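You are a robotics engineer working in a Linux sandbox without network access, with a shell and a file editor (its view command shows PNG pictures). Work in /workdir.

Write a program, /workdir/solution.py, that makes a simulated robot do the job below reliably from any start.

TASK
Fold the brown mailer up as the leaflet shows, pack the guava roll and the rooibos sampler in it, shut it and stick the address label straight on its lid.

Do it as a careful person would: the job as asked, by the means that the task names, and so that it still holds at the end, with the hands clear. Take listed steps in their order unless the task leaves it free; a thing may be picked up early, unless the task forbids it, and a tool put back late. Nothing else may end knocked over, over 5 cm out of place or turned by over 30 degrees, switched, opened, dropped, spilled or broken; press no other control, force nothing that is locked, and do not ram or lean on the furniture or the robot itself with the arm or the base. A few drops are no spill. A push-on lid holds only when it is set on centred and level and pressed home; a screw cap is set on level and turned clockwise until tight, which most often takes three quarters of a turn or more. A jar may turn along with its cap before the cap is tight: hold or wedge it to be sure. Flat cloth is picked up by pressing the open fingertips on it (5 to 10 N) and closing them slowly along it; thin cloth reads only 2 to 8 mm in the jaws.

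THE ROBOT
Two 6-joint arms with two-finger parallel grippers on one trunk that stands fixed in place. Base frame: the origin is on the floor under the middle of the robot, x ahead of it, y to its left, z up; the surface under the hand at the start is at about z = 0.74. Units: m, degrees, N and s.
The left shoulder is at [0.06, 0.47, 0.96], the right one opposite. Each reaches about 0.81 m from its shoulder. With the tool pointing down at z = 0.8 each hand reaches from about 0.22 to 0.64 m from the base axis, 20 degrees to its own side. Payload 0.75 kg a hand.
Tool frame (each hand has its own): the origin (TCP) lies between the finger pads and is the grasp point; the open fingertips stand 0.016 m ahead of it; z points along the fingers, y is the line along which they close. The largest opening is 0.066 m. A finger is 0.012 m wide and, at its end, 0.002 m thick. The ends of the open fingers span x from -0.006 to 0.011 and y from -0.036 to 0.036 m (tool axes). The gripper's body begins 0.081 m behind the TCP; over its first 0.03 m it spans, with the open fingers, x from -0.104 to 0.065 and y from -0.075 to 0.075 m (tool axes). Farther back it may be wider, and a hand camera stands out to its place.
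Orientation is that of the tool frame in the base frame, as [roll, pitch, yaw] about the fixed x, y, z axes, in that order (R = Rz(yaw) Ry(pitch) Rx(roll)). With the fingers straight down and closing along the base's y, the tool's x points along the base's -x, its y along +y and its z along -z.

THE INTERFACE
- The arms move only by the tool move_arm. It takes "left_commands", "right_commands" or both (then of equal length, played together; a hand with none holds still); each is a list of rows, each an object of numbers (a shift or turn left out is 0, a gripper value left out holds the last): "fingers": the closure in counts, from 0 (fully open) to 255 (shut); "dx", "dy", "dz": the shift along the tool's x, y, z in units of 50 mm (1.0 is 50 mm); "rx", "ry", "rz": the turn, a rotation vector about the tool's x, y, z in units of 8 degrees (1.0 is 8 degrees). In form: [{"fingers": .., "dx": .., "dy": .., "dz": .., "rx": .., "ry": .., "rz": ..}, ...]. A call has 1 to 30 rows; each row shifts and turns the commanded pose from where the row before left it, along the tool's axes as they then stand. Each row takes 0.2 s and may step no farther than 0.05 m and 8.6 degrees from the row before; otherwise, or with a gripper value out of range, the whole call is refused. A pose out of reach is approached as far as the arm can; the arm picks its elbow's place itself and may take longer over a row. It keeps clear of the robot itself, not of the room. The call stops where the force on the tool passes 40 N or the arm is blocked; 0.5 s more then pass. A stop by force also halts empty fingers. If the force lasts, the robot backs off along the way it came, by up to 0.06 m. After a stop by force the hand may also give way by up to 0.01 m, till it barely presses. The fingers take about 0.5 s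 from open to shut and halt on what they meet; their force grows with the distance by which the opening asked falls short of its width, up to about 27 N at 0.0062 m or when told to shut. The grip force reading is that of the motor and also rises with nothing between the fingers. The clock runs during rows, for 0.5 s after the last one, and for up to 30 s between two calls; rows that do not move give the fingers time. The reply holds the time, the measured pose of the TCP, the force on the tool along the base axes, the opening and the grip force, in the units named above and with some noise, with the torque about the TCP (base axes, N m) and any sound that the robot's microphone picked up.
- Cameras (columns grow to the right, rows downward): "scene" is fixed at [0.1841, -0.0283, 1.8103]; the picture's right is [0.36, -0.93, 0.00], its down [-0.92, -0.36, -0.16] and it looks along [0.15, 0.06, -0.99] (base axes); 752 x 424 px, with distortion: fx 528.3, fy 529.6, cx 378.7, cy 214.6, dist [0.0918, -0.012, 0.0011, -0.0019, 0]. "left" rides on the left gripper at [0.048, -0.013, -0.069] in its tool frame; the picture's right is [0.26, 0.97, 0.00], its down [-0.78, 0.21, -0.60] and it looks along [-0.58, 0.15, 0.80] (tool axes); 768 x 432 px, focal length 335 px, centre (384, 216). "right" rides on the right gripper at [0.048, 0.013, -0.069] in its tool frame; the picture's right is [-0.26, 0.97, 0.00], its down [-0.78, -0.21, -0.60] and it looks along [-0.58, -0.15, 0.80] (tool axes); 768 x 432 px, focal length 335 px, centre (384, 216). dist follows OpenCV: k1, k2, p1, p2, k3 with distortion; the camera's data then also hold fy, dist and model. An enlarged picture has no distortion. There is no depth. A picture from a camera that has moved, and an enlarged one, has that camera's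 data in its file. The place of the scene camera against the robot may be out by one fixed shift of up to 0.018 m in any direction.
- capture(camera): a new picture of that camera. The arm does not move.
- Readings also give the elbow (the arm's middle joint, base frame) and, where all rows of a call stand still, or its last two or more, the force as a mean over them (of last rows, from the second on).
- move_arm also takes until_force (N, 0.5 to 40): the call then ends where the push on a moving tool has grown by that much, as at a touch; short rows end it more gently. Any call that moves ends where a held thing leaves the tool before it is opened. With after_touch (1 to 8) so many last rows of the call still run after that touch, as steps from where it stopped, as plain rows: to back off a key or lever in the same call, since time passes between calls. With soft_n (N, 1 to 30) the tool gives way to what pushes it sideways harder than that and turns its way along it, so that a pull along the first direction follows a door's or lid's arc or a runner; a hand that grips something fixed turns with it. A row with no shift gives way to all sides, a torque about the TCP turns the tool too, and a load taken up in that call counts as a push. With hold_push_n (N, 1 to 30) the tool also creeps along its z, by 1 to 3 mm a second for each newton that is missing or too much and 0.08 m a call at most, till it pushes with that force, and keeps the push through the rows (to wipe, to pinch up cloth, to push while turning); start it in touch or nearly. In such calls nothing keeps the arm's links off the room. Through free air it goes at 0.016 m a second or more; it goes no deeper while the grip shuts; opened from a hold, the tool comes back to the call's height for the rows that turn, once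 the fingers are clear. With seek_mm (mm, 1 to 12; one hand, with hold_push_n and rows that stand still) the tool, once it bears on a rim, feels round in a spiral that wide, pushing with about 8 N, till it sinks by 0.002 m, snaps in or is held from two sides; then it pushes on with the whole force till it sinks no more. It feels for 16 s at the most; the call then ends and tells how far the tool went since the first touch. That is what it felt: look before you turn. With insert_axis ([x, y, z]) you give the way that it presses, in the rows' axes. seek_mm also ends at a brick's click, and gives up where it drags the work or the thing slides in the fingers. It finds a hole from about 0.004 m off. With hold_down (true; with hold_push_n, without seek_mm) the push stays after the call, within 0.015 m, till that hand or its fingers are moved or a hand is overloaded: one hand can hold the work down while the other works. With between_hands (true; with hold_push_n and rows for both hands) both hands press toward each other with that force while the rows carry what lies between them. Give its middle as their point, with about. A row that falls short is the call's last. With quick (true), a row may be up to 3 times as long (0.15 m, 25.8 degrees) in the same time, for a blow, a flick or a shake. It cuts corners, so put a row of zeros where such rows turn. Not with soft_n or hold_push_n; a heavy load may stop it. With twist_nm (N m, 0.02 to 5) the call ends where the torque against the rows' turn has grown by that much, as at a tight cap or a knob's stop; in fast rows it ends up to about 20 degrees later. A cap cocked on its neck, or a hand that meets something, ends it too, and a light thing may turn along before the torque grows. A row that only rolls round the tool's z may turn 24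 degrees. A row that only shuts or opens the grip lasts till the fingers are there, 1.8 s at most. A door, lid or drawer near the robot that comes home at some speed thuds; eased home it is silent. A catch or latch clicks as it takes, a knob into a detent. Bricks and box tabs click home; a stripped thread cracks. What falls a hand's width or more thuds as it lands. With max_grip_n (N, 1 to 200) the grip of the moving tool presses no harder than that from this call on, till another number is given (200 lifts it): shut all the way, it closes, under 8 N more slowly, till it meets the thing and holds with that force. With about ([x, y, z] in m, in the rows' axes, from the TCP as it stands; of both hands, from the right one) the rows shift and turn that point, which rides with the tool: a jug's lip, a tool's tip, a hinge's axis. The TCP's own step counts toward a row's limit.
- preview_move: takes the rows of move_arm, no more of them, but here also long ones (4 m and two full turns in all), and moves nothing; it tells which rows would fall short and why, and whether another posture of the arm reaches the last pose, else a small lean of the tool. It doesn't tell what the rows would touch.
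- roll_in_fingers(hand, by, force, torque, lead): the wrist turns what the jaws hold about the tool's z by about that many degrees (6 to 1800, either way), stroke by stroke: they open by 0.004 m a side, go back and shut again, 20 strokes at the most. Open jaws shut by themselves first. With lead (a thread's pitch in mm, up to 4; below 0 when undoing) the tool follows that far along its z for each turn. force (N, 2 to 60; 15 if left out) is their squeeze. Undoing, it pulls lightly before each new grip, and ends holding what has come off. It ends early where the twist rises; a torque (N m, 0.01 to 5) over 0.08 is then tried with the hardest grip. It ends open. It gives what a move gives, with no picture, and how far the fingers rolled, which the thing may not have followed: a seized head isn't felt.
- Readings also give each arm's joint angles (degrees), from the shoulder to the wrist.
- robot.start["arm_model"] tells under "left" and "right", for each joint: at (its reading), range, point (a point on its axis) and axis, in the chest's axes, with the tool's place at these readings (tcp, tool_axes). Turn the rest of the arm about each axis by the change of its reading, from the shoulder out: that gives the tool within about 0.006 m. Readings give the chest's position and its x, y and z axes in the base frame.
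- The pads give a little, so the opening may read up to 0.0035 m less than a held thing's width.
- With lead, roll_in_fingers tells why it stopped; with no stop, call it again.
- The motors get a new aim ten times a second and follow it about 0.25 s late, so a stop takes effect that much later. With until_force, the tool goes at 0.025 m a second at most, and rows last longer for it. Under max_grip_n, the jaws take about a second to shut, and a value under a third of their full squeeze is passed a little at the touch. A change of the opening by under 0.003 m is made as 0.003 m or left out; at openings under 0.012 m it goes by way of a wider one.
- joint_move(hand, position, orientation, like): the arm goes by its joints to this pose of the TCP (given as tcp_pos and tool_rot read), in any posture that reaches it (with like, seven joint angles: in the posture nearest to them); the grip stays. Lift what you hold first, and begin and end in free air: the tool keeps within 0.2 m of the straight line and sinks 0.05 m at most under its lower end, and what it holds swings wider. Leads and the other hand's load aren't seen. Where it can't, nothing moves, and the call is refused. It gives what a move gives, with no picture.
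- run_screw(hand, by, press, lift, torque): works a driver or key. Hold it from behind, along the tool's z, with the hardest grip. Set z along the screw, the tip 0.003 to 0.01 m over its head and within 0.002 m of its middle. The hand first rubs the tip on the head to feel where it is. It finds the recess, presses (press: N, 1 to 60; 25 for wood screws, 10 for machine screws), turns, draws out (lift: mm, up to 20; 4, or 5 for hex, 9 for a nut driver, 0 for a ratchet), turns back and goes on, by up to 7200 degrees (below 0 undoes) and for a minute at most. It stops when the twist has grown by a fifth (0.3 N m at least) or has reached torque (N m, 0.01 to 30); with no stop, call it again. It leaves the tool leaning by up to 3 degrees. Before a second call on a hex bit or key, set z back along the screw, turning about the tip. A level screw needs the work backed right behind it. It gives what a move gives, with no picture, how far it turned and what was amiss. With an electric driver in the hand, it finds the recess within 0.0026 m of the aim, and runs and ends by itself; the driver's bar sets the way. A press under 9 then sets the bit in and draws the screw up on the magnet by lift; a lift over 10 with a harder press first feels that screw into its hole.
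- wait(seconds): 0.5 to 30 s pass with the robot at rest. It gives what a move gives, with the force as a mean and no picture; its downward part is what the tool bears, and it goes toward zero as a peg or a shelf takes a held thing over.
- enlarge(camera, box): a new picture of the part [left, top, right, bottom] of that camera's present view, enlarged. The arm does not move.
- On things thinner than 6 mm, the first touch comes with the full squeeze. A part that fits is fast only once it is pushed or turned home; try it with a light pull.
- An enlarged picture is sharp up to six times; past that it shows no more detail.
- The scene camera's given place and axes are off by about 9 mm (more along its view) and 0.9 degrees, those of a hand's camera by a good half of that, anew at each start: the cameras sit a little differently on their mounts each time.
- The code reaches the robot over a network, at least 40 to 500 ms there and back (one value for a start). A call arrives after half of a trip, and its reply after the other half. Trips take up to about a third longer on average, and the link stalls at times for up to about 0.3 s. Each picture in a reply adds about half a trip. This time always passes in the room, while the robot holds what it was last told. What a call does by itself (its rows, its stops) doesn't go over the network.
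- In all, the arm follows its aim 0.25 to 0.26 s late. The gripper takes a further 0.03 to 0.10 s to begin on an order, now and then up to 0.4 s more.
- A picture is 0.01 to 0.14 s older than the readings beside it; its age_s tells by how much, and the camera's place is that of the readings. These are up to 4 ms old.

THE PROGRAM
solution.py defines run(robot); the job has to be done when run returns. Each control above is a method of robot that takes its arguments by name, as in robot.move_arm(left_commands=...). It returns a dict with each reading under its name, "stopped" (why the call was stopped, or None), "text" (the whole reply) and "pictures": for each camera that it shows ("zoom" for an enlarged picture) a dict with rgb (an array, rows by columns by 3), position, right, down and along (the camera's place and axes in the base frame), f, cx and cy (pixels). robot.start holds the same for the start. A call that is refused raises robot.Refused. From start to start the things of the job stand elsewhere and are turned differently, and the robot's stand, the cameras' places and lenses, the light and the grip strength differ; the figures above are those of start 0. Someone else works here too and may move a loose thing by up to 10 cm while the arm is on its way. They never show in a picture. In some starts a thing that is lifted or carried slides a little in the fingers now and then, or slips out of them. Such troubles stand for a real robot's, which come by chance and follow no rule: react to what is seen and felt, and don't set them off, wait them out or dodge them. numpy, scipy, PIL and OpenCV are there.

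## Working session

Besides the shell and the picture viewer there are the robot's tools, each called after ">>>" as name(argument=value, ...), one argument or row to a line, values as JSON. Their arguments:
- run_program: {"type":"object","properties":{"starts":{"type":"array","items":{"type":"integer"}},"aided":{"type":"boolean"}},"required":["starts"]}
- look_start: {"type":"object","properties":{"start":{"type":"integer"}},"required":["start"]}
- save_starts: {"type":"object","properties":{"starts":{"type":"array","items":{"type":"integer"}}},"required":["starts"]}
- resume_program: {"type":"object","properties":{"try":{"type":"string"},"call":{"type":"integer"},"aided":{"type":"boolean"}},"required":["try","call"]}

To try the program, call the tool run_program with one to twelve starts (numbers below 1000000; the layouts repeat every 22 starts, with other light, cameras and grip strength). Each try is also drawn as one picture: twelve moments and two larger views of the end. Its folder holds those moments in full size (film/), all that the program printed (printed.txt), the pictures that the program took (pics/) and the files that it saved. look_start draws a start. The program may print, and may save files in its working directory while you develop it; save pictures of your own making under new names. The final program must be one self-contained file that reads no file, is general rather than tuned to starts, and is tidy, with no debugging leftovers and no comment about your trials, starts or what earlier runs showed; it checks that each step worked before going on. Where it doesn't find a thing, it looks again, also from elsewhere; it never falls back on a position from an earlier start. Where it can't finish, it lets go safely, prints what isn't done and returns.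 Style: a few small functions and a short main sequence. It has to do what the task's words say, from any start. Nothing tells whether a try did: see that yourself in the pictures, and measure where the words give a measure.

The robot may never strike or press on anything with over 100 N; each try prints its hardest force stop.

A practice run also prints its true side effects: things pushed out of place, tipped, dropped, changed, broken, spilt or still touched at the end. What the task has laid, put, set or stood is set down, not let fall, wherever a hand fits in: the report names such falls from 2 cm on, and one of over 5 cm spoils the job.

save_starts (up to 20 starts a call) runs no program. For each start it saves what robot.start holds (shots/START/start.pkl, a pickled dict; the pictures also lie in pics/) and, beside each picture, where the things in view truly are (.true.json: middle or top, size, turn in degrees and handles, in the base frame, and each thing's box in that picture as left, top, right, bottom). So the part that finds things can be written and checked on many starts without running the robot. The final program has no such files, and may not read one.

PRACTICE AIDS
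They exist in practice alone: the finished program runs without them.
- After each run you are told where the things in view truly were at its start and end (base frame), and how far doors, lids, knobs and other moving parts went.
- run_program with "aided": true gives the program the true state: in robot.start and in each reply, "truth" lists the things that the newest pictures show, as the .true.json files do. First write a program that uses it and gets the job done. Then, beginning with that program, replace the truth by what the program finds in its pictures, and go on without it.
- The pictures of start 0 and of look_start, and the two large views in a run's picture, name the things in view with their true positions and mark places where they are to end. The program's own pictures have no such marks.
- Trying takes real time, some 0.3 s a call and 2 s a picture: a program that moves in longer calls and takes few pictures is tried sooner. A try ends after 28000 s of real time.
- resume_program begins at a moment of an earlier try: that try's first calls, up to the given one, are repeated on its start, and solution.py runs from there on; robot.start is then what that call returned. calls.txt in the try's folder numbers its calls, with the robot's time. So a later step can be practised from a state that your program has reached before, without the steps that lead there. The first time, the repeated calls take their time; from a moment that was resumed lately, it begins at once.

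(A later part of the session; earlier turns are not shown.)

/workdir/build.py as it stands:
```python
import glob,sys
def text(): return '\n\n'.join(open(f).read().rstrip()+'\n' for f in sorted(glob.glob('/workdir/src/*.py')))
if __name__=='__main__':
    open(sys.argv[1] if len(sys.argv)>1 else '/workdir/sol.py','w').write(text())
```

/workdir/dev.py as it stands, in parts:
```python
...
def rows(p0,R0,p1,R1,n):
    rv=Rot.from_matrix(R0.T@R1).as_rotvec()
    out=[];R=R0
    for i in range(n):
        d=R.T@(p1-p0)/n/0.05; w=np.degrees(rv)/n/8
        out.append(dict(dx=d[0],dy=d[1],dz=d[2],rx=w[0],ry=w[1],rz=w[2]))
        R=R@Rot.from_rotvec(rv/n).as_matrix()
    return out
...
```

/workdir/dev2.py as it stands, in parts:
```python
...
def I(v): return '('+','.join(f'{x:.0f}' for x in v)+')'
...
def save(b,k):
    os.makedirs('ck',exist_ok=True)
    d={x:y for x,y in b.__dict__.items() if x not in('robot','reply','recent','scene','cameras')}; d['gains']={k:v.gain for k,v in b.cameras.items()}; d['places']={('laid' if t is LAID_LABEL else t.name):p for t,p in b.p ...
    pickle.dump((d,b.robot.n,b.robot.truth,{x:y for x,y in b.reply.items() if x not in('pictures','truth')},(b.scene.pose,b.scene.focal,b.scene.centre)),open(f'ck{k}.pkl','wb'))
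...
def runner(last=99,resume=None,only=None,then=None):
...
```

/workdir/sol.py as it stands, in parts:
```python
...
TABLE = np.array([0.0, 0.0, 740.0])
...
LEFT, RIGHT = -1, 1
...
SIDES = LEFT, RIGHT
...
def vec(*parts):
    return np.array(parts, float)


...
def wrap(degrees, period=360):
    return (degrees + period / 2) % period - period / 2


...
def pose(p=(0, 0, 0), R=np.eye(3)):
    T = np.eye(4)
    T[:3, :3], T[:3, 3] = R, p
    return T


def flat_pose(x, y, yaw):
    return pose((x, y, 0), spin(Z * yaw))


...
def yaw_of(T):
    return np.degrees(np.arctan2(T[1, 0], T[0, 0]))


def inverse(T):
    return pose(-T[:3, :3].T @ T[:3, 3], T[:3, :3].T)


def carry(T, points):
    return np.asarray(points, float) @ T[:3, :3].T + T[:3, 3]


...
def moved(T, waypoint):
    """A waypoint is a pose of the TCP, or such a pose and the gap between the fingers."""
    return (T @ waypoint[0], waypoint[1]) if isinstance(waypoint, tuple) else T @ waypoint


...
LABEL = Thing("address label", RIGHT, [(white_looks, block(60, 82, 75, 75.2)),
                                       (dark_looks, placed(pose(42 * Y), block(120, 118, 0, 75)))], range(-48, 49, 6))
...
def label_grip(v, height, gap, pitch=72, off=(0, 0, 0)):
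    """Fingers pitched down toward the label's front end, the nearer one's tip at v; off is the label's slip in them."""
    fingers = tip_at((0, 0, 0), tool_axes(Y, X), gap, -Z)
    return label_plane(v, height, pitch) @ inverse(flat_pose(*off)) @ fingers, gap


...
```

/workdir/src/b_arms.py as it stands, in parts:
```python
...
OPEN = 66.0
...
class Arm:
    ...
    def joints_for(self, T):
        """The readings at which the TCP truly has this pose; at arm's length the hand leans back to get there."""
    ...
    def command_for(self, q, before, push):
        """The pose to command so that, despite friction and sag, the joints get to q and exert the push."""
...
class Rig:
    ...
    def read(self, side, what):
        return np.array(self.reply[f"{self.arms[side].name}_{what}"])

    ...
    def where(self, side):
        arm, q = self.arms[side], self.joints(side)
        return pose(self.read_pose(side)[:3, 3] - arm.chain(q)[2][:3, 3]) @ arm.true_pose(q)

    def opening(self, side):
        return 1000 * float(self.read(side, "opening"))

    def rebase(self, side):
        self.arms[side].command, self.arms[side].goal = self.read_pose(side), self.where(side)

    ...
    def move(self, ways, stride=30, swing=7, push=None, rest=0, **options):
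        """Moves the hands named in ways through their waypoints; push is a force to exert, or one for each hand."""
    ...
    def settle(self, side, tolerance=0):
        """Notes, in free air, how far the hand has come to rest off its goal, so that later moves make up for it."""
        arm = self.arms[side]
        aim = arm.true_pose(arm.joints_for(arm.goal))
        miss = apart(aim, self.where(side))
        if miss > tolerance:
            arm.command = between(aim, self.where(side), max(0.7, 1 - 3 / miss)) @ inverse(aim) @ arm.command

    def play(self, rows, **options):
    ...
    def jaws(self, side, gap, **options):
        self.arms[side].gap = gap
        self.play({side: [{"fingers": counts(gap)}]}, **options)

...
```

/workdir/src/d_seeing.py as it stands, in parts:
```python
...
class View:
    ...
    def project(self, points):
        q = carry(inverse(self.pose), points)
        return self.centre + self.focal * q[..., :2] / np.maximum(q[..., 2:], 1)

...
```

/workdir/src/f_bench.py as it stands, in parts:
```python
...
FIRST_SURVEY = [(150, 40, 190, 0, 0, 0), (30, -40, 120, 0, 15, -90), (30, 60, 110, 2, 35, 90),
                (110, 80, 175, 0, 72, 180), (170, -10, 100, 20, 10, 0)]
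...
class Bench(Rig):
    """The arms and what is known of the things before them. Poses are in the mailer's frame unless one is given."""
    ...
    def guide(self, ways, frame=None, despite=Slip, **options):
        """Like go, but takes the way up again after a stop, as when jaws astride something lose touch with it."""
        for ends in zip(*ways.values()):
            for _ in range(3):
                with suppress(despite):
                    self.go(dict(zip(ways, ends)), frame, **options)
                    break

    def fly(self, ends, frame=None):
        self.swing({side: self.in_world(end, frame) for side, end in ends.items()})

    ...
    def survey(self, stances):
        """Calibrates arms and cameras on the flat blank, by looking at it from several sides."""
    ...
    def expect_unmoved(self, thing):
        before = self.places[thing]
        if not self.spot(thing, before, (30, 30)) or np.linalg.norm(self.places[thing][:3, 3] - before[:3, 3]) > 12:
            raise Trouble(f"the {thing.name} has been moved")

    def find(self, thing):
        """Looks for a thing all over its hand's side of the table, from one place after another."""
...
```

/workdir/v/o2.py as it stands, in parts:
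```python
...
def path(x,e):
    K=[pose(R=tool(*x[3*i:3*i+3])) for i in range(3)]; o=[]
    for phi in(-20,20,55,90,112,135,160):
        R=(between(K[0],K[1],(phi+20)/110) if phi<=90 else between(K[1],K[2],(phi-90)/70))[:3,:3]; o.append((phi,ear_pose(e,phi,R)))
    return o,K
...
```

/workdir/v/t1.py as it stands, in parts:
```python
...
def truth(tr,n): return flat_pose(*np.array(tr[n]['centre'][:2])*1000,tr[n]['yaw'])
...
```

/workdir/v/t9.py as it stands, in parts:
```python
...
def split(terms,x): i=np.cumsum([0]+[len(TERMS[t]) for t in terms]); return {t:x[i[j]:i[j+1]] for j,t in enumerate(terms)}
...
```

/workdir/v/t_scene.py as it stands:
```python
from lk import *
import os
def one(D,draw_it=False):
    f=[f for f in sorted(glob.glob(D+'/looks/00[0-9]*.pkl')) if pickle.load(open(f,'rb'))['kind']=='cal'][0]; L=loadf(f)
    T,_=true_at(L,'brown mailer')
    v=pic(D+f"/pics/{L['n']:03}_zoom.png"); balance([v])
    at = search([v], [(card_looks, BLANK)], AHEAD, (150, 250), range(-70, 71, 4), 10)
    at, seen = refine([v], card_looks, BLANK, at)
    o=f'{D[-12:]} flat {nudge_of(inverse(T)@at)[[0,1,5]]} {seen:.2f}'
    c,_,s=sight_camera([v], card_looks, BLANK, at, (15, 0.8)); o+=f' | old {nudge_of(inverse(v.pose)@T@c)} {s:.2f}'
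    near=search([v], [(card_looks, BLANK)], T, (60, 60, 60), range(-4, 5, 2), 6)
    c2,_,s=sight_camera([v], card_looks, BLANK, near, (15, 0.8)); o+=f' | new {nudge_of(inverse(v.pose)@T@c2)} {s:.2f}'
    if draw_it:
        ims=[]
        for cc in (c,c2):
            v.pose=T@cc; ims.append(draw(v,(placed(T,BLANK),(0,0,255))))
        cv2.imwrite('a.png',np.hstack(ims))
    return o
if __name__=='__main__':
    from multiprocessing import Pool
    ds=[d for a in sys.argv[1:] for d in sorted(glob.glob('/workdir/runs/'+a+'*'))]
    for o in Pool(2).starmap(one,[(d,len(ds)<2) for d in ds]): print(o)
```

View /workdir/v/a.png

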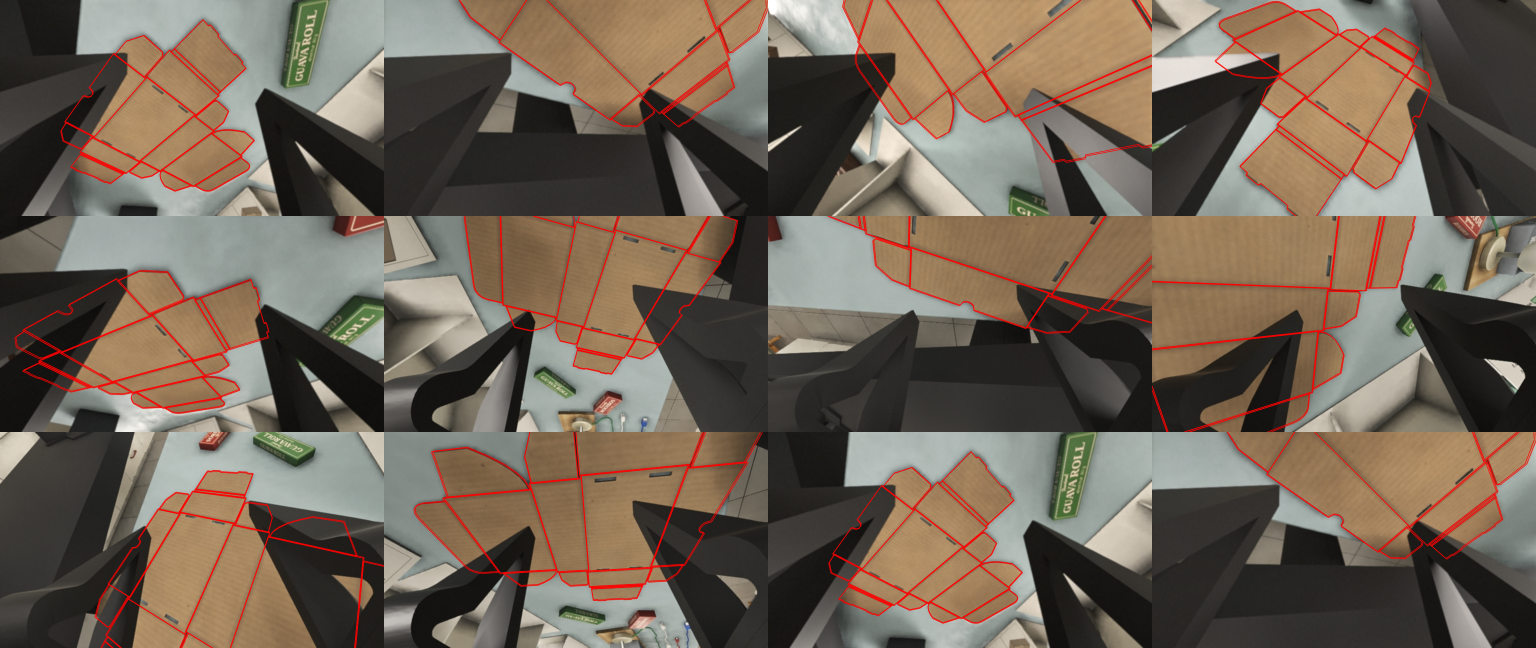

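```bash
cd /workdir/v && sed -i "s|v=pic(D+f\"/pics/{L\['n'\]:03}_zoom.png\")|v=pic(sorted(glob.glob(D+'/pics/*_zoom.png'))[1])|" t_scene.py; export OMP_NUM_THREADS=1; time python t_scene.py 095 096 104;  python t_scene.py 104_start347
```

```text
095_start288 flat [  3.3 -11.6  -0.3] 0.99 | old [  9.  -13.3   5.6  -0.2  -0.1  -0.3] 0.99 | new [  8.3 -13.3   5.7  -0.2  -0.1  -0.3] 0.99
095_start289 flat [-31.3   7.3   0. ] 0.37 | old [-8.6 16.5  9.2 -0.4 -0.8 -0.4] 0.66 | new [-9.4 18.   9.5 -0.3 -0.7 -0.4] 0.66
095_start290 flat [-0.1  8.6  0.7] 0.77 | old [-3.4  5.2 14.4 -0.1  0.1  0.7] 0.98 | new [-2.1  5.3 14.5 -0.1  0.   0.7] 0.98
095_start292 flat [ 2.9  3.1 -0.3] 0.98 | old [ 5.8 -1.3  3.2 -0.  -0.5 -0.3] 0.99 | new [ 5.5 -0.9  3.4  0.  -0.5 -0.3] 0.99
095_start293 flat [12.9 20.   0.6] 0.99 | old [-14.2   1.8  -0.9  -0.9   0.    0.6] 0.98 | new [-11.9   1.6  -0.7  -0.9  -0.1   0.6] 0.98
095_start295 flat [-3.4 14.6 -0.2] 1.00 | old [ 4.   3.1 -7.9 -0.1  0.5 -0.4] 1.00 | new [ 3.5  3.8 -7.9 -0.1  0.5 -0.4] 1.00
095_start296 flat [  1.1 -38.2  -0.7] 0.98 | old [  8.6 -23.6   2.1   0.6   0.2  -0.8] 0.98 | new [  6.5 -24.9   1.9   0.5   0.3  -0.8] 0.99
095_start298 flat [ 4.7 -8.8  0.3] 0.99 | old [ 1.6 -4.4  4.7  0.2  0.3  0.3] 0.99 | new [ 1.9 -3.4  4.8  0.2  0.2  0.3] 0.99
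095_start301 flat [14.5 23.   0.9] 0.88 | old [-19.4  -1.7  15.2  -0.1  -0.3   1. ] 0.99 | new [-17.4   0.7  15.4   0.   -0.3   0.9] 0.99
095_start302 flat [-11.9  13.2  -0.1] 0.99 | old [13.6  1.7  0.1 -0.5 -0.2 -0.1] 0.99 | new [13.4  2.4  0.3 -0.5 -0.2 -0.1] 0.99
095_start306 flat [ 6.6 10.1 -0.1] 0.87 | old [-6.6 -3.2 15.8 -0.5 -0.2 -0. ] 0.98 | new [-6.2 -2.6 16.1 -0.5 -0.2 -0. ] 0.98
095_start307 flat [ 4.1  2.6 -0. ] 0.99 | old [-9.5 -7.7 -0.4 -0.6  0.3 -0.1] 0.99 | new [-9.9 -7.3 -0.4 -0.5  0.3 -0.1] 0.99
096_start272 flat [19.3  0.2  0.2] 0.99 | old [-2.4 -2.7 -5.7 -0.1 -0.7  0.2] 0.99 | new [-1.2 -3.  -5.9 -0.1 -0.7  0.2] 0.99
096_start276 flat [-4.   7.6  0.6] 0.98 | old [-0.8 -1.3  6.6 -0.3  0.4  0.6] 0.99 | new [-0.2 -1.5  6.6 -0.3  0.4  0.6] 0.99
096_start281 flat [-13.2   9.4   0.2] 0.99 | old [ 3.6 11.7  0.5 -0.   0.3  0.2] 0.99 | new [ 4.3 12.2  0.6  0.   0.3  0.2] 0.99
096_start282 flat [-18.1 -23.9  -0.7] 0.92 | old [-8.4 -6.9  9.3  0.9  0.1 -0.4] 1.00 | new [-9.  -7.3  9.1  0.9  0.1 -0.4] 1.00
096_start307 flat [ 4.1  2.6 -0. ] 0.99 | old [-9.6 -8.3 -0.5 -0.6  0.3 -0.1] 0.99 | new [-9.9 -7.9 -0.5 -0.6  0.3 -0.1] 0.99
096_start308 flat [-3.2 10.7 -0.7] 1.00 | old [ 0.9  3.7  5.6 -0.3 -0.2 -0.6] 0.99 | new [-0.   3.4  5.6 -0.3 -0.1 -0.6] 0.99
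096_start309 flat [ 8.9 -9.6  0.7] 0.63 | old [ -5.4 -18.5  24.5  -0.3   0.2   0.6] 0.99 | new [ -3.4 -16.9  24.9  -0.2   0.1   0.6] 0.99
096_start313 flat [ -6.5 -22.9  -0.6] 1.00 | old [  9.4 -19.4   5.4   0.    0.   -0.6] 1.00 | new [  6.6 -19.1   5.6   0.    0.1  -0.6] 1.00
096_start319 flat [-14.8 -14.   -1.3] 0.55 | old [ 7.5 -0.1 14.2 -0.7  0.1 -0.8] 1.00 | new [ 5.4  1.6 14.3 -0.6  0.2 -0.8] 1.00
096_start321 flat [23.6 -1.8  0.8] 0.82 | old [-25.4  -1.2  15.4  -0.3   0.    0.7] 0.99 | new [-23.8  -1.6  15.7  -0.4  -0.1   0.7] 0.99
096_start322 flat [ 0.2 -3.1  0.6] 0.82 | old [  0.1  -1.1 -21.3   0.    0.2   0.5] 0.99 | new [  1.7  -1.8 -21.6   0.    0.1   0.5] 0.99
096_start327 flat [-19.   22.1  -0.5] 0.99 | old [ 4.3 16.9 -8.2 -0.5 -0.2 -0.4] 0.99 | new [ 3.  16.  -8.2 -0.6 -0.2 -0.4] 0.99
104_start342 flat [4.3 2.1 0.2] 0.85 | old [-13.7   8.4  -5.    0.2   0.4   0.1] 0.86 | new [-7.3  3.7 -9.9  0.   0.2  0.1] 0.86
104_start347 flat [-24.4 -17.9   2.4] 0.54 | old [-1.2 10.6  9.9 -0.8  0.5  0.5] 1.00 | new [ 1.4 11.5 11.8 -0.8  0.4  0.6] 1.00
104_start347 flat [-24.4 -17.9   2.4] 0.54 | old [-1.2 10.6  9.9 -0.8  0.5  0.5] 1.00 | new [ 1.4 11.5 11.8 -0.8  0.4  0.6] 1.00
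real	0m24.218s
user	0m42.306s
sys	0m1.866s
```

View /workdir/v/a.png

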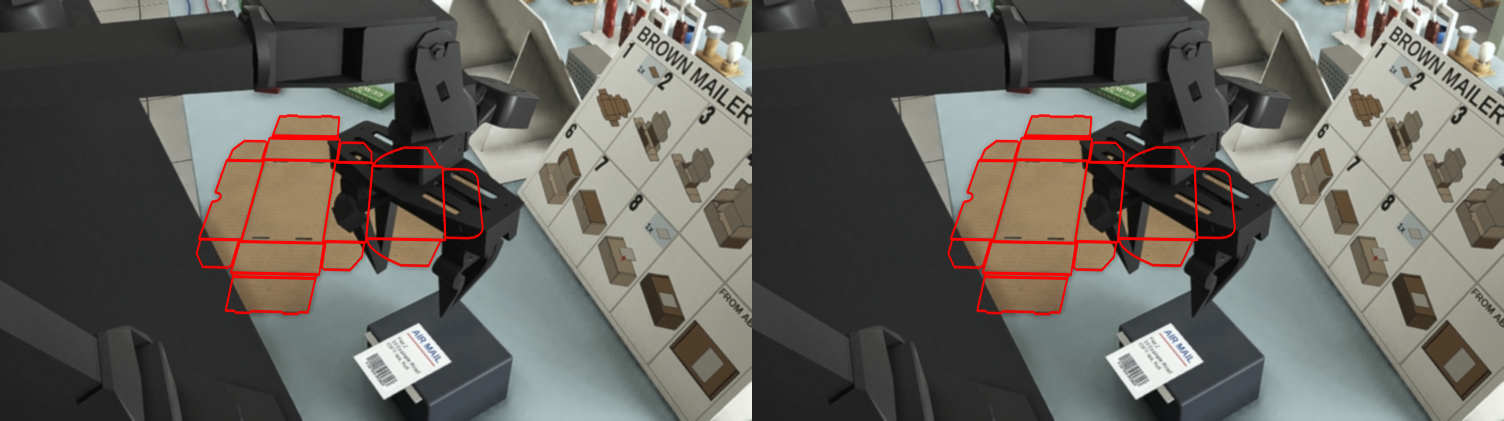

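```bash
cd /workdir; cat exp_lab.py | head -40; ls runs/10[0-3]*; sed -n 520,540p runs/099_start342/calls.txt | cut -c1-200
```

```text
import sys; sys.path.insert(0,'/workdir')
from dev2 import *
import dev2
dev2.PREVIEW=False
SH=[]
def snap(b,side=RIGHT,box=(230,60,620,330)):
    SH.append(cv2.resize(b.robot.enlarge(camera=b.arms[side].name,box=list(box))['pictures']['zoom']['rgb'][...,::-1],(520,360)))
    n=len(SH); ims=SH+[SH[0]*0]*(-n%3); cv2.imwrite('/tmp/m.png',np.vstack([np.hstack(ims[i:i+3]) for i in range(0,len(ims),3)]))
    t=b.robot.truth.get('address label'); b.log('snap',n,'label',I([*carry(inverse(b.box),np.array(t['centre'])*1000-TABLE),wrap(t['yaw']-yaw_of(b.box)),t['tilt']]))
def to_dab(b):
    take_label(b); snap(b)
    off=sol.label_slip(b)
    b.go({RIGHT: [label_grip(v, height, 0, 26, off) for v, height in ((-16, 92), (-19, 78), (-21, 66))]}, stride=3)
    b.fly({LEFT: (tip_at((-40, 30, 110), DABBING), 0)})
    dab(b, (34, 23, 12)); snap(b)
    return off
def deep_peel(b,pinch=[(-48, 63, 60), (-36, 63, 60), (-30, 72, 50), (-24, 76, 30), (-20, 77, 0)]):
    at = b.places[LABEL]
    b.fly({RIGHT: moved(pose(40 * X), label_grip(-45, 135, OPEN))}, at)
    b.spot(LABEL, at, (30, 30)); at = b.places[LABEL]
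    b.go({RIGHT: [label_grip(-48, 95, 60), label_grip(-48, 75, 60)]}, at, stride=10, rest=1)
    b.settle(RIGHT)
    for k,p in enumerate(pinch):
        b.guide({RIGHT: [label_grip(*p)]}, at, Stop, stride=3)
        if k>1: snap(b,box=(130,20,720,420))
    b.wait(0.5)
    b.guide({RIGHT: [label_grip(-18, 112, 0), label_grip(5, 160, 0)]}, at, Stop, stride=5)
runs/100_start342:
calls.txt
film
film.png
pics
printed.txt
solution.py

runs/101_start342:
calls.txt
film
film.png
pics
printed.txt
solution.py

runs/102_start342:
calls.txt
film
film.png
pics
printed.txt
solution.py

runs/103_start342:
calls.txt
film
film.png
pics
printed.txt
solution.py
520 988.9 s capture
521 989.2 s enlarge
522 992.7 s move_arm
523 992.9 s enlarge
524 993.1 s capture
525 997.3 s move_arm
526 997.5 s capture
527 1000.2 s move_arm
528 1002.7 s move_arm
529 1004.4 s move_arm
530 1007.1 s move_arm
531 1008.8 s move_arm
532 1013.0 s move_arm
533 1014.0 s move_arm
534 1016.1 s move_arm
535 1019.0 s move_arm
536 1025.7 s move_arm
537 1027.0 s move_arm
538 1030.3 s move_arm
539 1031.8 s move_arm
540 1032.0 s capture
```

```bash
cd /workdir && for r in 100 101 102 103; do echo "== $r"; cat runs/${r}_start342/solution.py | head -12; head -c 700 runs/${r}_start342/printed.txt; ls runs/${r}_start342/pics | tr '\n' ' '; done
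```

```text
== 100
def run(robot):
    print({k: v for k, v in robot.start.items() if k.startswith('right') or k == 'stopped'})
    r = robot.capture(camera='right')
    print([t for t in r.get('truth', []) if t['name'] == 'address label'])
{'stopped': None, 'right_tcp_pos': [0.2925, -0.4353, 0.8489], 'right_tool_rot': [-159.5, -1.1, -94.3], 'right_wrist_force': [-0.1, 0.6, -9.3], 'right_torque': [0.13, -0.26, 0.11], 'right_opening': 0.066, 'right_gripper_force': 0.1, 'right_joint angles': [15.0, -16.0, 0.0, 155.7, -20.4, 22.5, -53.3], 'right_elbow': [0.0361, -0.4772, 1.2649], "right joints allow a turn about the tool's z of": [230.0, -120.0]}
[{'name': 'address label', 'centre': [0.298, -0.448, 0.824], 'size': [0.06, 0.082, 0.0], 'yaw': -99.0, 'tilt': 0, 'foot_top_z': [0.815, 0.834]}]
583_right.json 583_right.png == 101
def run(robot):
    print({k: v for k, v in robot.start.items() if k.startswith('right') or k == 'stopped'})
    r = robot.capture(camera='right')
    print([t for t in r.get('truth', []) if t['name'] == 'address label'])
{'stopped': None, 'right_tcp_pos': [0.2712, -0.4291, 0.8411], 'right_tool_rot': [-158.9, -0.6, -93.9], 'right_wrist_force': [6.7, -0.7, -1.4], 'right_torque': [0.22, -0.18, 0.04], 'right_opening': 0.0132, 'right_gripper_force': 0.1, 'right_joint angles': [18.9, -18.3, 0.0, 160.1, -25.0, 20.6, -45.4], 'right_elbow': [0.0241, -0.4822, 1.2639], "right joints allow a turn about the tool's z of": [220.0, -60.0]}
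[{'name': 'address label', 'centre': [0.333, -0.454, 0.816], 'size': [0.06, 0.082, 0.0], 'yaw': -105.0, 'tilt': 1, 'foot_top_z': [0.815, 0.816]}]
585_right.json 585_right.png == 102
def run(robot):
    print({k: v for k, v in robot.start.items() if k.startswith('right') or k == 'stopped'})
    r = robot.capture(camera='right')
    print([t for t in r.get('truth', []) if t['name'] == 'address label'])
{'stopped': None, 'right_tcp_pos': [0.2738, -0.4339, 0.8709], 'right_tool_rot': [-159.5, -1.3, -94.3], 'right_wrist_force': [1.0, 0.9, -9.5], 'right_torque': [0.1, -0.29, 0.12], 'right_opening': 0.0, 'right_gripper_force': 19.7, 'right_joint angles': [17.5, -25.0, 0.0, 156.5, -17.0, 30.9, -55.1], 'right_elbow': [-0.0089, -0.4922, 1.2569], "right joints allow a turn about the tool's z of": [230.0, -120.0]}
[{'name': 'address label', 'centre': [0.333, -0.454, 0.816], 'size': [0.06, 0.082, 0.0], 'yaw': -105.0, 'tilt': 1, 'foot_top_z': [0.815, 0.816]}]
587_right.json 587_right.png == 103
def run(robot):
    print({k: v for k, v in robot.start.items() if k.startswith('right') or k == 'stopped'})
    r = robot.capture(camera='right')
    print([t for t in r.get('truth', []) if t['name'] == 'address label'])
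{'stopped': None, 'right_tcp_pos': [0.2971, -0.4408, 0.9191], 'right_tool_rot': [-159.3, -2.0, -95.0], 'right_wrist_force': [1.2, 1.2, -8.3], 'right_torque': [0.04, -0.31, 0.09], 'right_opening': 0.0, 'right_gripper_force': 19.7, 'right_joint angles': [14.0, -28.1, 0.0, 147.4, -12.6, 42.4, -63.4], 'right_elbow': [-0.0259, -0.4922, 1.2529], "right joints allow a turn about the tool's z of": [230.0, -110.0]}
[{'name': 'address label', 'centre': [0.333, -0.454, 0.816], 'size': [0.06, 0.082, 0.0], 'yaw': -105.0, 'tilt': 1, 'foot_top_z': [0.815, 0.816]}]
588_right.json 588_right.png 
```

```bash
cd /workdir && python - <<'E'
import cv2,numpy as np,glob
fs=['runs/099_start342/pics/'+sorted(f.split('/')[-1] for f in glob.glob('runs/099_start342/pics/57*_right.png'))[-1],'runs/100_start342/pics/583_right.png','runs/101_start342/pics/585_right.png','runs/103_start342/pics/588_right.png']
ims=[cv2.imread(f) for f in fs]; print(fs)
cv2.imwrite('v/a.png',np.vstack([np.hstack(ims[:2]),np.hstack(ims[2:])]))
E
grep -n "peel_labe\|guide\|SPOT addre\|SLIP" runs/096_start272/trace.txt | tail -14 | cut -c1-200
```

```text
['runs/099_start342/pics/576_right.png', 'runs/100_start342/pics/583_right.png', 'runs/101_start342/pics/585_right.png', 'runs/103_start342/pics/588_right.png']
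426:527 expect_un:929 SPOT addre True (308,-403,-103) true (316,-405,75,-103,0)
427:528 peel_labe:1662 R(395,-101,86)e(-3,-1,1)F(-1,-0,8)g66.0 B(2,6,1,1) 
428:529 guide:781 R(398,-99,70)e(-1,1,-0)F(-3,1,6)g66.0 B(2,6,1,1) 
429:530 guide:781 R(398,-90,70)e(-2,2,0)F(4,-8,2)g66.0 B(2,6,1,1) 
430:531 guide:781 R(401,-85,84)e(-0,-0,-1)F(-1,-1,-9)g66.0 B(2,6,1,1) 
431:532 guide:781 R(402,-81,90)e(-0,0,-0)F(-1,-3,-9)g66.0 B(2,6,1,1) 
432:533 guide:781 R(396,-104,80)e(-2,0,-0)F(-3,10,0)g13.2 B(2,6,1,1) 
433:534 peel_labe:1666 R(396,-99,87)e(-2,5,7)F(1,3,6)g0.0 B(2,6,1,1) 
434:535 guide:781 R(398,-102,112)e(-0,-1,0)F(-1,0,-10)g0.3 B(2,6,1,1) 
435:536 guide:781 R(402,-80,159)e(-1,-1,-1)F(-2,2,-9)g0.3 B(2,6,1,1) 
439:541 SLIP [ 2.9  9.9 -2.2] true (4,11,109,-2,32)
449:551 guide:781 R(-0,-49,80)e(2,1,-2)F(-15,4,-9)g16.2 B(2,6,1,1) 
450:552 guide:781 R(-1,-67,95)e(2,0,-1)F(-14,3,-8)g16.2 B(2,6,1,1) 
484:597 stick_lab:1732 SPOT addre True (410,-6,-92) true (416,-7,61,-92,2)
```

View /workdir/v/a.png

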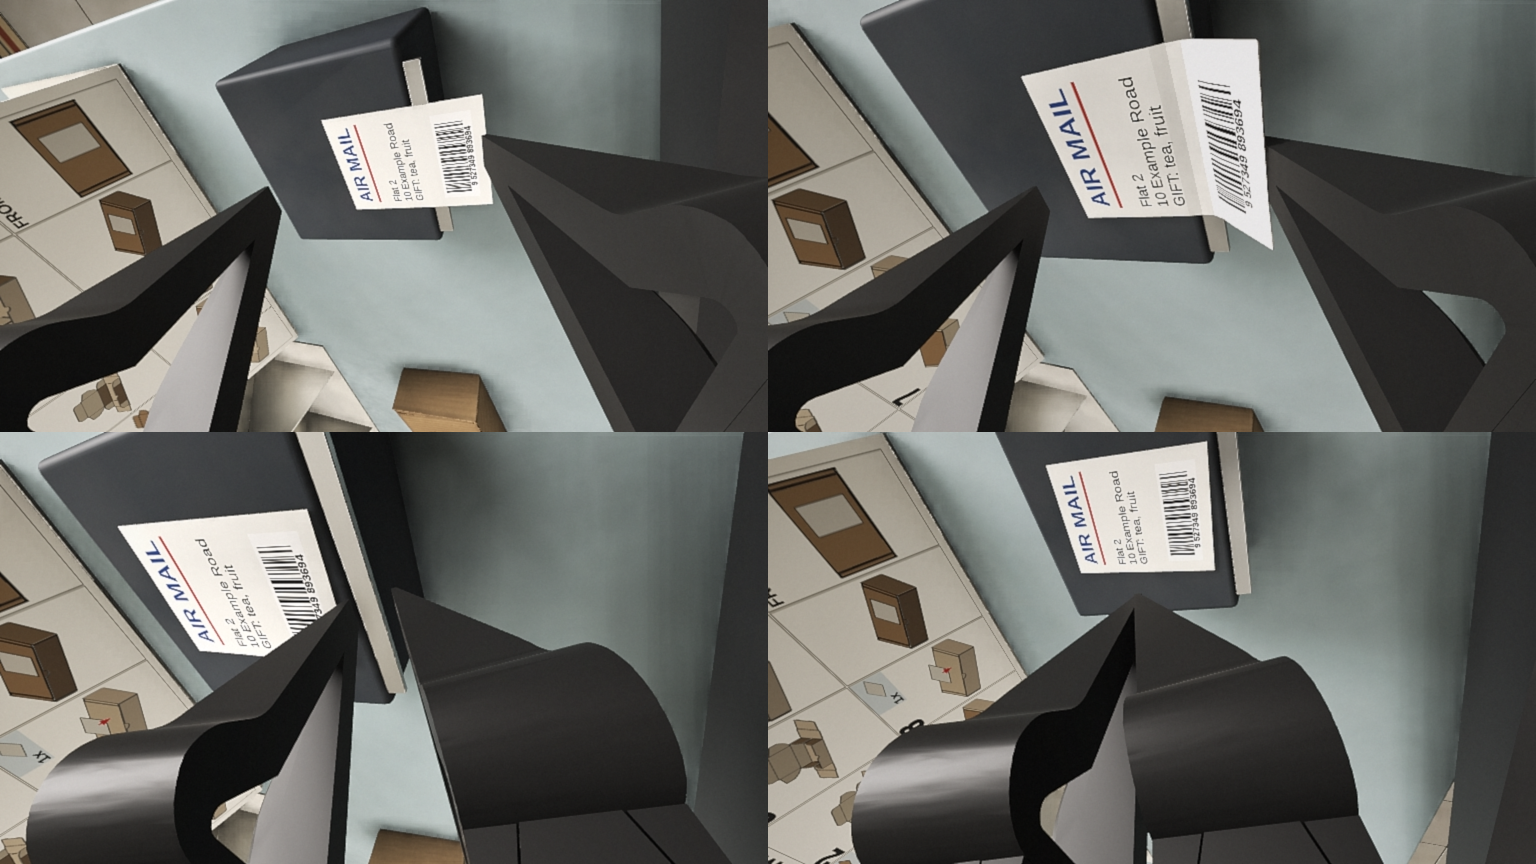

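```bash
cd /workdir && cat > exp_peel.py <<'E'
import sys; sys.path.insert(0,'/workdir')
from dev2 import *
SH=[]
def state(b,at):
    t=b.robot.truth.get('address label')
    return I([*carry(inverse(at),np.array(t['centre'])*1000-TABLE),wrap(t['yaw']-yaw_of(at)),t['tilt'],t['foot_top_z'][1]*1000-740])
def snap(b,at,text=''):
    c=b.scene.project(carry(at,vec(0,-15,82))); box=[int(x) for x in (c[0]-48,c[1]-36,c[0]+48,c[1]+36)]
    im=b.robot.enlarge(camera='scene',box=box)['pictures']['zoom']['rgb'][...,::-1]
    im=cv2.resize(im,(400,300)); cv2.putText(im,text,(5,18),0,.55,(0,255,255),1); SH.append(im)
    n=len(SH); ims=SH+[SH[0]*0]*(-n%4); cv2.imwrite('/tmp/m.png',np.vstack([np.hstack(ims[i:i+4]) for i in range(0,len(ims),4)]))
    print(b.robot.n,text,'tip',tip(b,at),'label',state(b,at))
def tip(b,at): return carry(inverse(at)@b.where(RIGHT)@inverse(label_grip(0,0,b.opening(RIGHT))[0]),0*Z).round(1)
def approach(b):
    b.find(LABEL)
    b.fly({RIGHT: moved(pose(40 * X), label_grip(-45, 135, OPEN))}, b.places[LABEL])
    b.expect_unmoved(LABEL)
    at = b.places[LABEL]
    b.go({RIGHT: [label_grip(-48, 95, OPEN), label_grip(-48, 75, OPEN)]}, at, stride=10, rest=1)
    b.settle(RIGHT); save(b,'P'); print('at call',b.robot.n)
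def film(b,path):
    at=b.places[LABEL]
    for p in path:
        b.guide({RIGHT:[label_grip(*p)]},at,Stop,stride=1.8); snap(b,at,str(p))
E
cat > solution.py <<'E'
import sys; sys.path.insert(0,'/workdir')
from exp_peel import *
def go(b):
    b.survey(FIRST_SURVEY); approach(b); at=b.places[LABEL]
    film(b,[(-48, 60, OPEN), (-40, 60, OPEN), (-37.7,65,OPEN),(-35.3,70,OPEN),(-33, 75, OPEN), (-29, 80, OPEN),(-28,79,40), (-27, 78, 13)])
    b.jaws(RIGHT,0); snap(b,at,'shut')
    film(b,[(-20,90,0),(-19,100,0),(-18,112,0)])
run=runner(only=go)
E
```

```text
(no output)
```

>>> run_program(
  starts=[347],
  aided=true,
)

```text
start 347: the program ran to its end; ended at 144 s after 58 calls; force stops 0; side effects: parcel label is still touched; picture: runs/105_start347/film.png
truly, at the start (base frame, m): brown mailer middle [0.325, -0.055, 0.741], turned -121.0 degrees; guava roll middle [0.546, 0.155, 0.748], turned 113.0 degrees; brown mailer inside top [0.329, -0.057, 0.743], turned -121.0 degrees; rooibos sampler middle [0.43, 0.278, 0.749], turned -130.0 degrees; address label middle [0.299, -0.433, 0.815], turned -87.0 degrees; brown mailer left front ear middle [0.311, 0.087, 0.741], turned to -0.0 degrees (shut 90.0, open 0.0); brown mailer left outer wall middle [0.388, 0.051, 0.741], turned to -0.0 degrees (shut 90.0, open 0.0); brown mailer left wall top middle [0.405, 0.079, 0.741], turned to 0.0 degrees (shut 90.0, open 0.0); brown mailer left inner wall middle [0.421, 0.107, 0.741], turned to 0.0 degrees (shut 90.0, open 0.0); brown mailer front wall middle [0.252, -0.011, 0.741], turned to 0.0 degrees (shut 90.0, open 0.0); brown mailer left back ear middle [0.457, 0.001, 0.741], turned to 0.0 degrees (shut 90.0, open 0.0); brown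 mailer right back ear middle [0.339, -0.197, 0.741], turned to 0.0 degrees (shut 90.0, open 0.0); brown mailer right outer wall middle [0.262, -0.161, 0.741], turned to -0.0 degrees (shut 90.0, open 0.0); brown mailer back wall middle [0.399, -0.099, 0.741], turned to -0.0 degrees (shut 90.0, open 0.0); brown mailer right wall top middle [0.246, -0.189, 0.741], turned to 0.0 degrees (shut 90.0, open 0.0); brown mailer right inner wall middle [0.229, -0.217, 0.741], turned to 0.0 degrees (shut 90.0, open 0.0)
truly, at the end (base frame, m): brown mailer middle [0.325, -0.055, 0.741], turned -121.0 degrees; guava roll middle [0.546, 0.155, 0.748], turned 113.0 degrees; brown mailer inside top [0.329, -0.057, 0.743], turned -121.0 degrees; rooibos sampler middle [0.43, 0.278, 0.749], turned -130.0 degrees; address label middle [0.303, -0.434, 0.843], turned -87.0 degrees; label feeder middle [0.341, -0.431, 0.777], turned -87.0 degrees; brown mailer right inner wall middle [0.229, -0.217, 0.741], turned to 0.0 degrees (shut 90.0, open 0.0); brown mailer right back ear middle [0.339, -0.197, 0.741], turned to 0.0 degrees (shut 90.0, open 0.0); brown mailer right wall top middle [0.246, -0.189, 0.741], turned to 0.0 degrees (shut 90.0, open 0.0); brown mailer right lid wing middle [0.42, -0.232, 0.741], turned to 0.0 degrees (shut 90.0, open 0.0); blue plug middle [0.335, 0.421, 0.746], turned 169.0 degrees; brown mailer right outer wall middle [0.262, -0.161, 0.741], turned to -0.0 degrees (shut 90.0, open 0.0); red plug middle [0.401, 0.573, 0.746], turned 169.0 degrees; white plug middle [0.398, 0.379, 0.746], turned 169.0 degrees; brown mailer right front ear middle [0.194, -0.11, 0.741], turned to -0.0 degrees (shut 90.0, open 0.0); brown mailer lid middle [0.472, -0.142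, 0.741], turned to -0.0 degrees (shut 90.0, open 0.0)
truly, parts that move: brown mailer left front ear turns from 90 (shut) to 0 (open) degrees: -0 at the start, -0 to -0 on the way, -0 at the end; brown mailer left outer wall turns from 90 (shut) to 0 (open) degrees: -0 at the start, -0 to -0 on the way, -0 at the end; brown mailer left wall top turns from 90 (shut) to 0 (open) degrees: 0 at the start, 0 to 0 on the way, 0 at the end; brown mailer left inner wall turns from 90 (shut) to 0 (open) degrees: 0 at the start, 0 to 0 on the way, 0 at the end; brown mailer front wall turns from 90 (shut) to 0 (open) degrees: 0 at the start, 0 to 0 on the way, 0 at the end; brown mailer left back ear turns from 90 (shut) to 0 (open) degrees: 0 at the start, 0 to 0 on the way, 0 at the end; brown mailer right back ear turns from 90 (shut) to 0 (open) degrees: 0 at the start, 0 to 0 on the way, 0 at the end; brown mailer right outer wall turns from 90 (shut) to 0 (open) degrees: -0 at the start, -0 to -0 on the way, -0 at the end
at call 34
36 (-48, 60, 66.0) tip [ -0.7 -47.4  60.1] label (2,-1,75,-2,0,76)
38 (-40, 60, 66.0) tip [ -0.4 -38.4  60. ] label (2,-1,75,-2,0,76)
40 (-37.7, 65, 66.0) tip [ -0.  -37.7  64.8] label (2,-1,76,-2,0,77)
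42 (-35.3, 70, 66.0) tip [  0.1 -34.4  70. ] label (2,0,81,-2,0,86)
44 (-33, 75, 66.0) tip [ -0.5 -32.2  74.7] label (2,1,83,-2,0,90)
46 (-29, 80, 66.0) tip [  0.5 -28.6  79.6] label (2,3,85,-2,0,95)
48 (-28, 79, 40) tip [  0.  -26.8  79. ] label (2,3,86,-2,0,96)
50 (-27, 78, 13) tip [ -0.4 -25.6  78.3] label (2,3,86,-2,0,96)
52 shut tip [ -0.7 -18.6  81.6] label (2,7,88,-2,0,101)
54 (-20, 90, 0) tip [  0.3 -18.7  89.8] label (3,6,92,-2,17,110)
56 (-19, 100, 0) tip [  0.5 -18.3 100.7] label (3,5,98,-2,31,121)
58 (-18, 112, 0) tip [  0.1 -17.3 111.7] label (3,3,103,-2,42,132)
```

View /tmp/m.png

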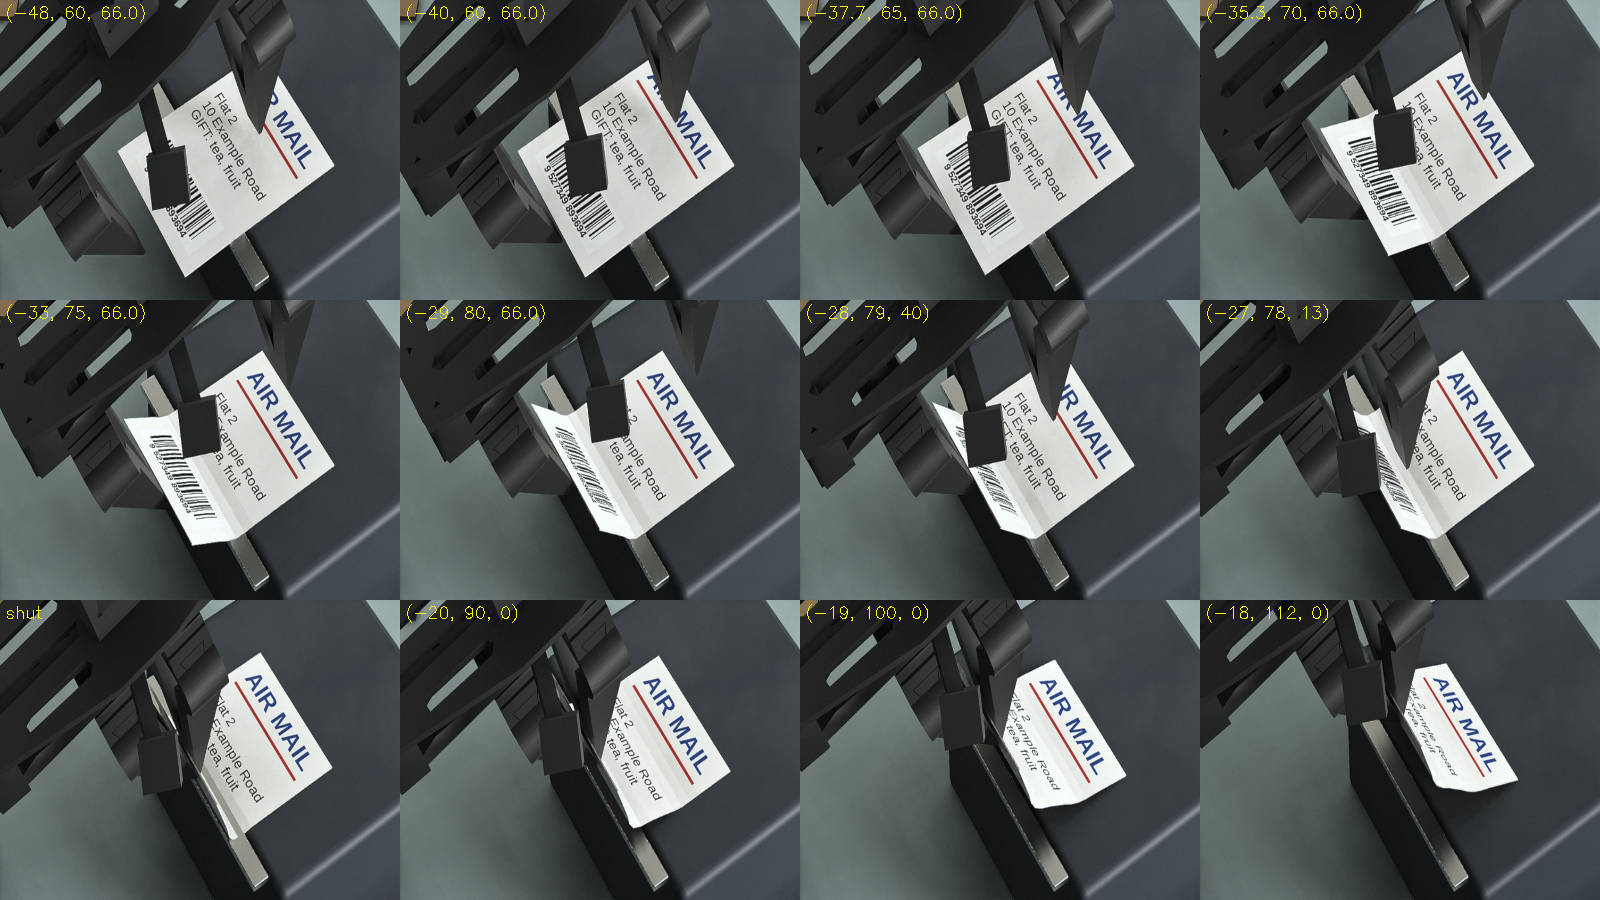

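```bash
cd /workdir && cat >> exp_peel.py <<'E'
def hsnap(b,at,text=''):
    im=b.robot.capture(camera='right')['pictures']['right']['rgb'][:330,180:620,::-1]
    im=cv2.resize(im,(400,300)); cv2.putText(im,text,(5,290),0,.55,(0,255,255),1); SH.append(im)
    n=len(SH); ims=SH+[SH[0]*0]*(-n%4); cv2.imwrite('/tmp/m.png',np.vstack([np.hstack(ims[i:i+4]) for i in range(0,len(ims),4)]))
    print(b.robot.n,text,'tip',tip(b,at),round(b.opening(RIGHT)),'label',state(b,at),'F',b.read(RIGHT,'wrist_force'))
def at531(b):
    at=flat_pose(295,-448,-99); arm=b.arms[RIGHT]
    for s in SIDES: b.rebase(s)
    print('tip now',tip(b,at))
    arm.goal,arm.gap=moved(at,label_grip(-29,80,OPEN))
    q0=arm.joints_for(moved(at,label_grip(-33,75,OPEN))[0]); arm.command=arm.command_for(arm.joints_for(arm.goal),q0,None); print('sense',arm.sense)
    return at
E
cat > solution.py <<'E'
import sys; sys.path.insert(0,'/workdir')
from exp_peel import *
def go(b):
    at=at531(b); hsnap(b,at)
    R=[]; P=b.play; b.play=lambda rows,**k:R.extend(rows[RIGHT])
    Bench.move(b,{RIGHT:[moved(at,label_grip(-27,78,13))]},stride=1.8); del b.play
    for r in R[:5]: print({k:round(v*(50 if k[0]=='d' else 8 if k[0]=='r' else 1),1) for k,v in r.items()})
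    for a,c in ((0,3),(3,6),(6,9),(9,12),(12,14),(14,30)):
        if R[a:c]: b.play({RIGHT:R[a:c]}); hsnap(b,at,str(c))
run=runner(resume=('104_start342',4),only=go)
E
```

```text
(no output)
```

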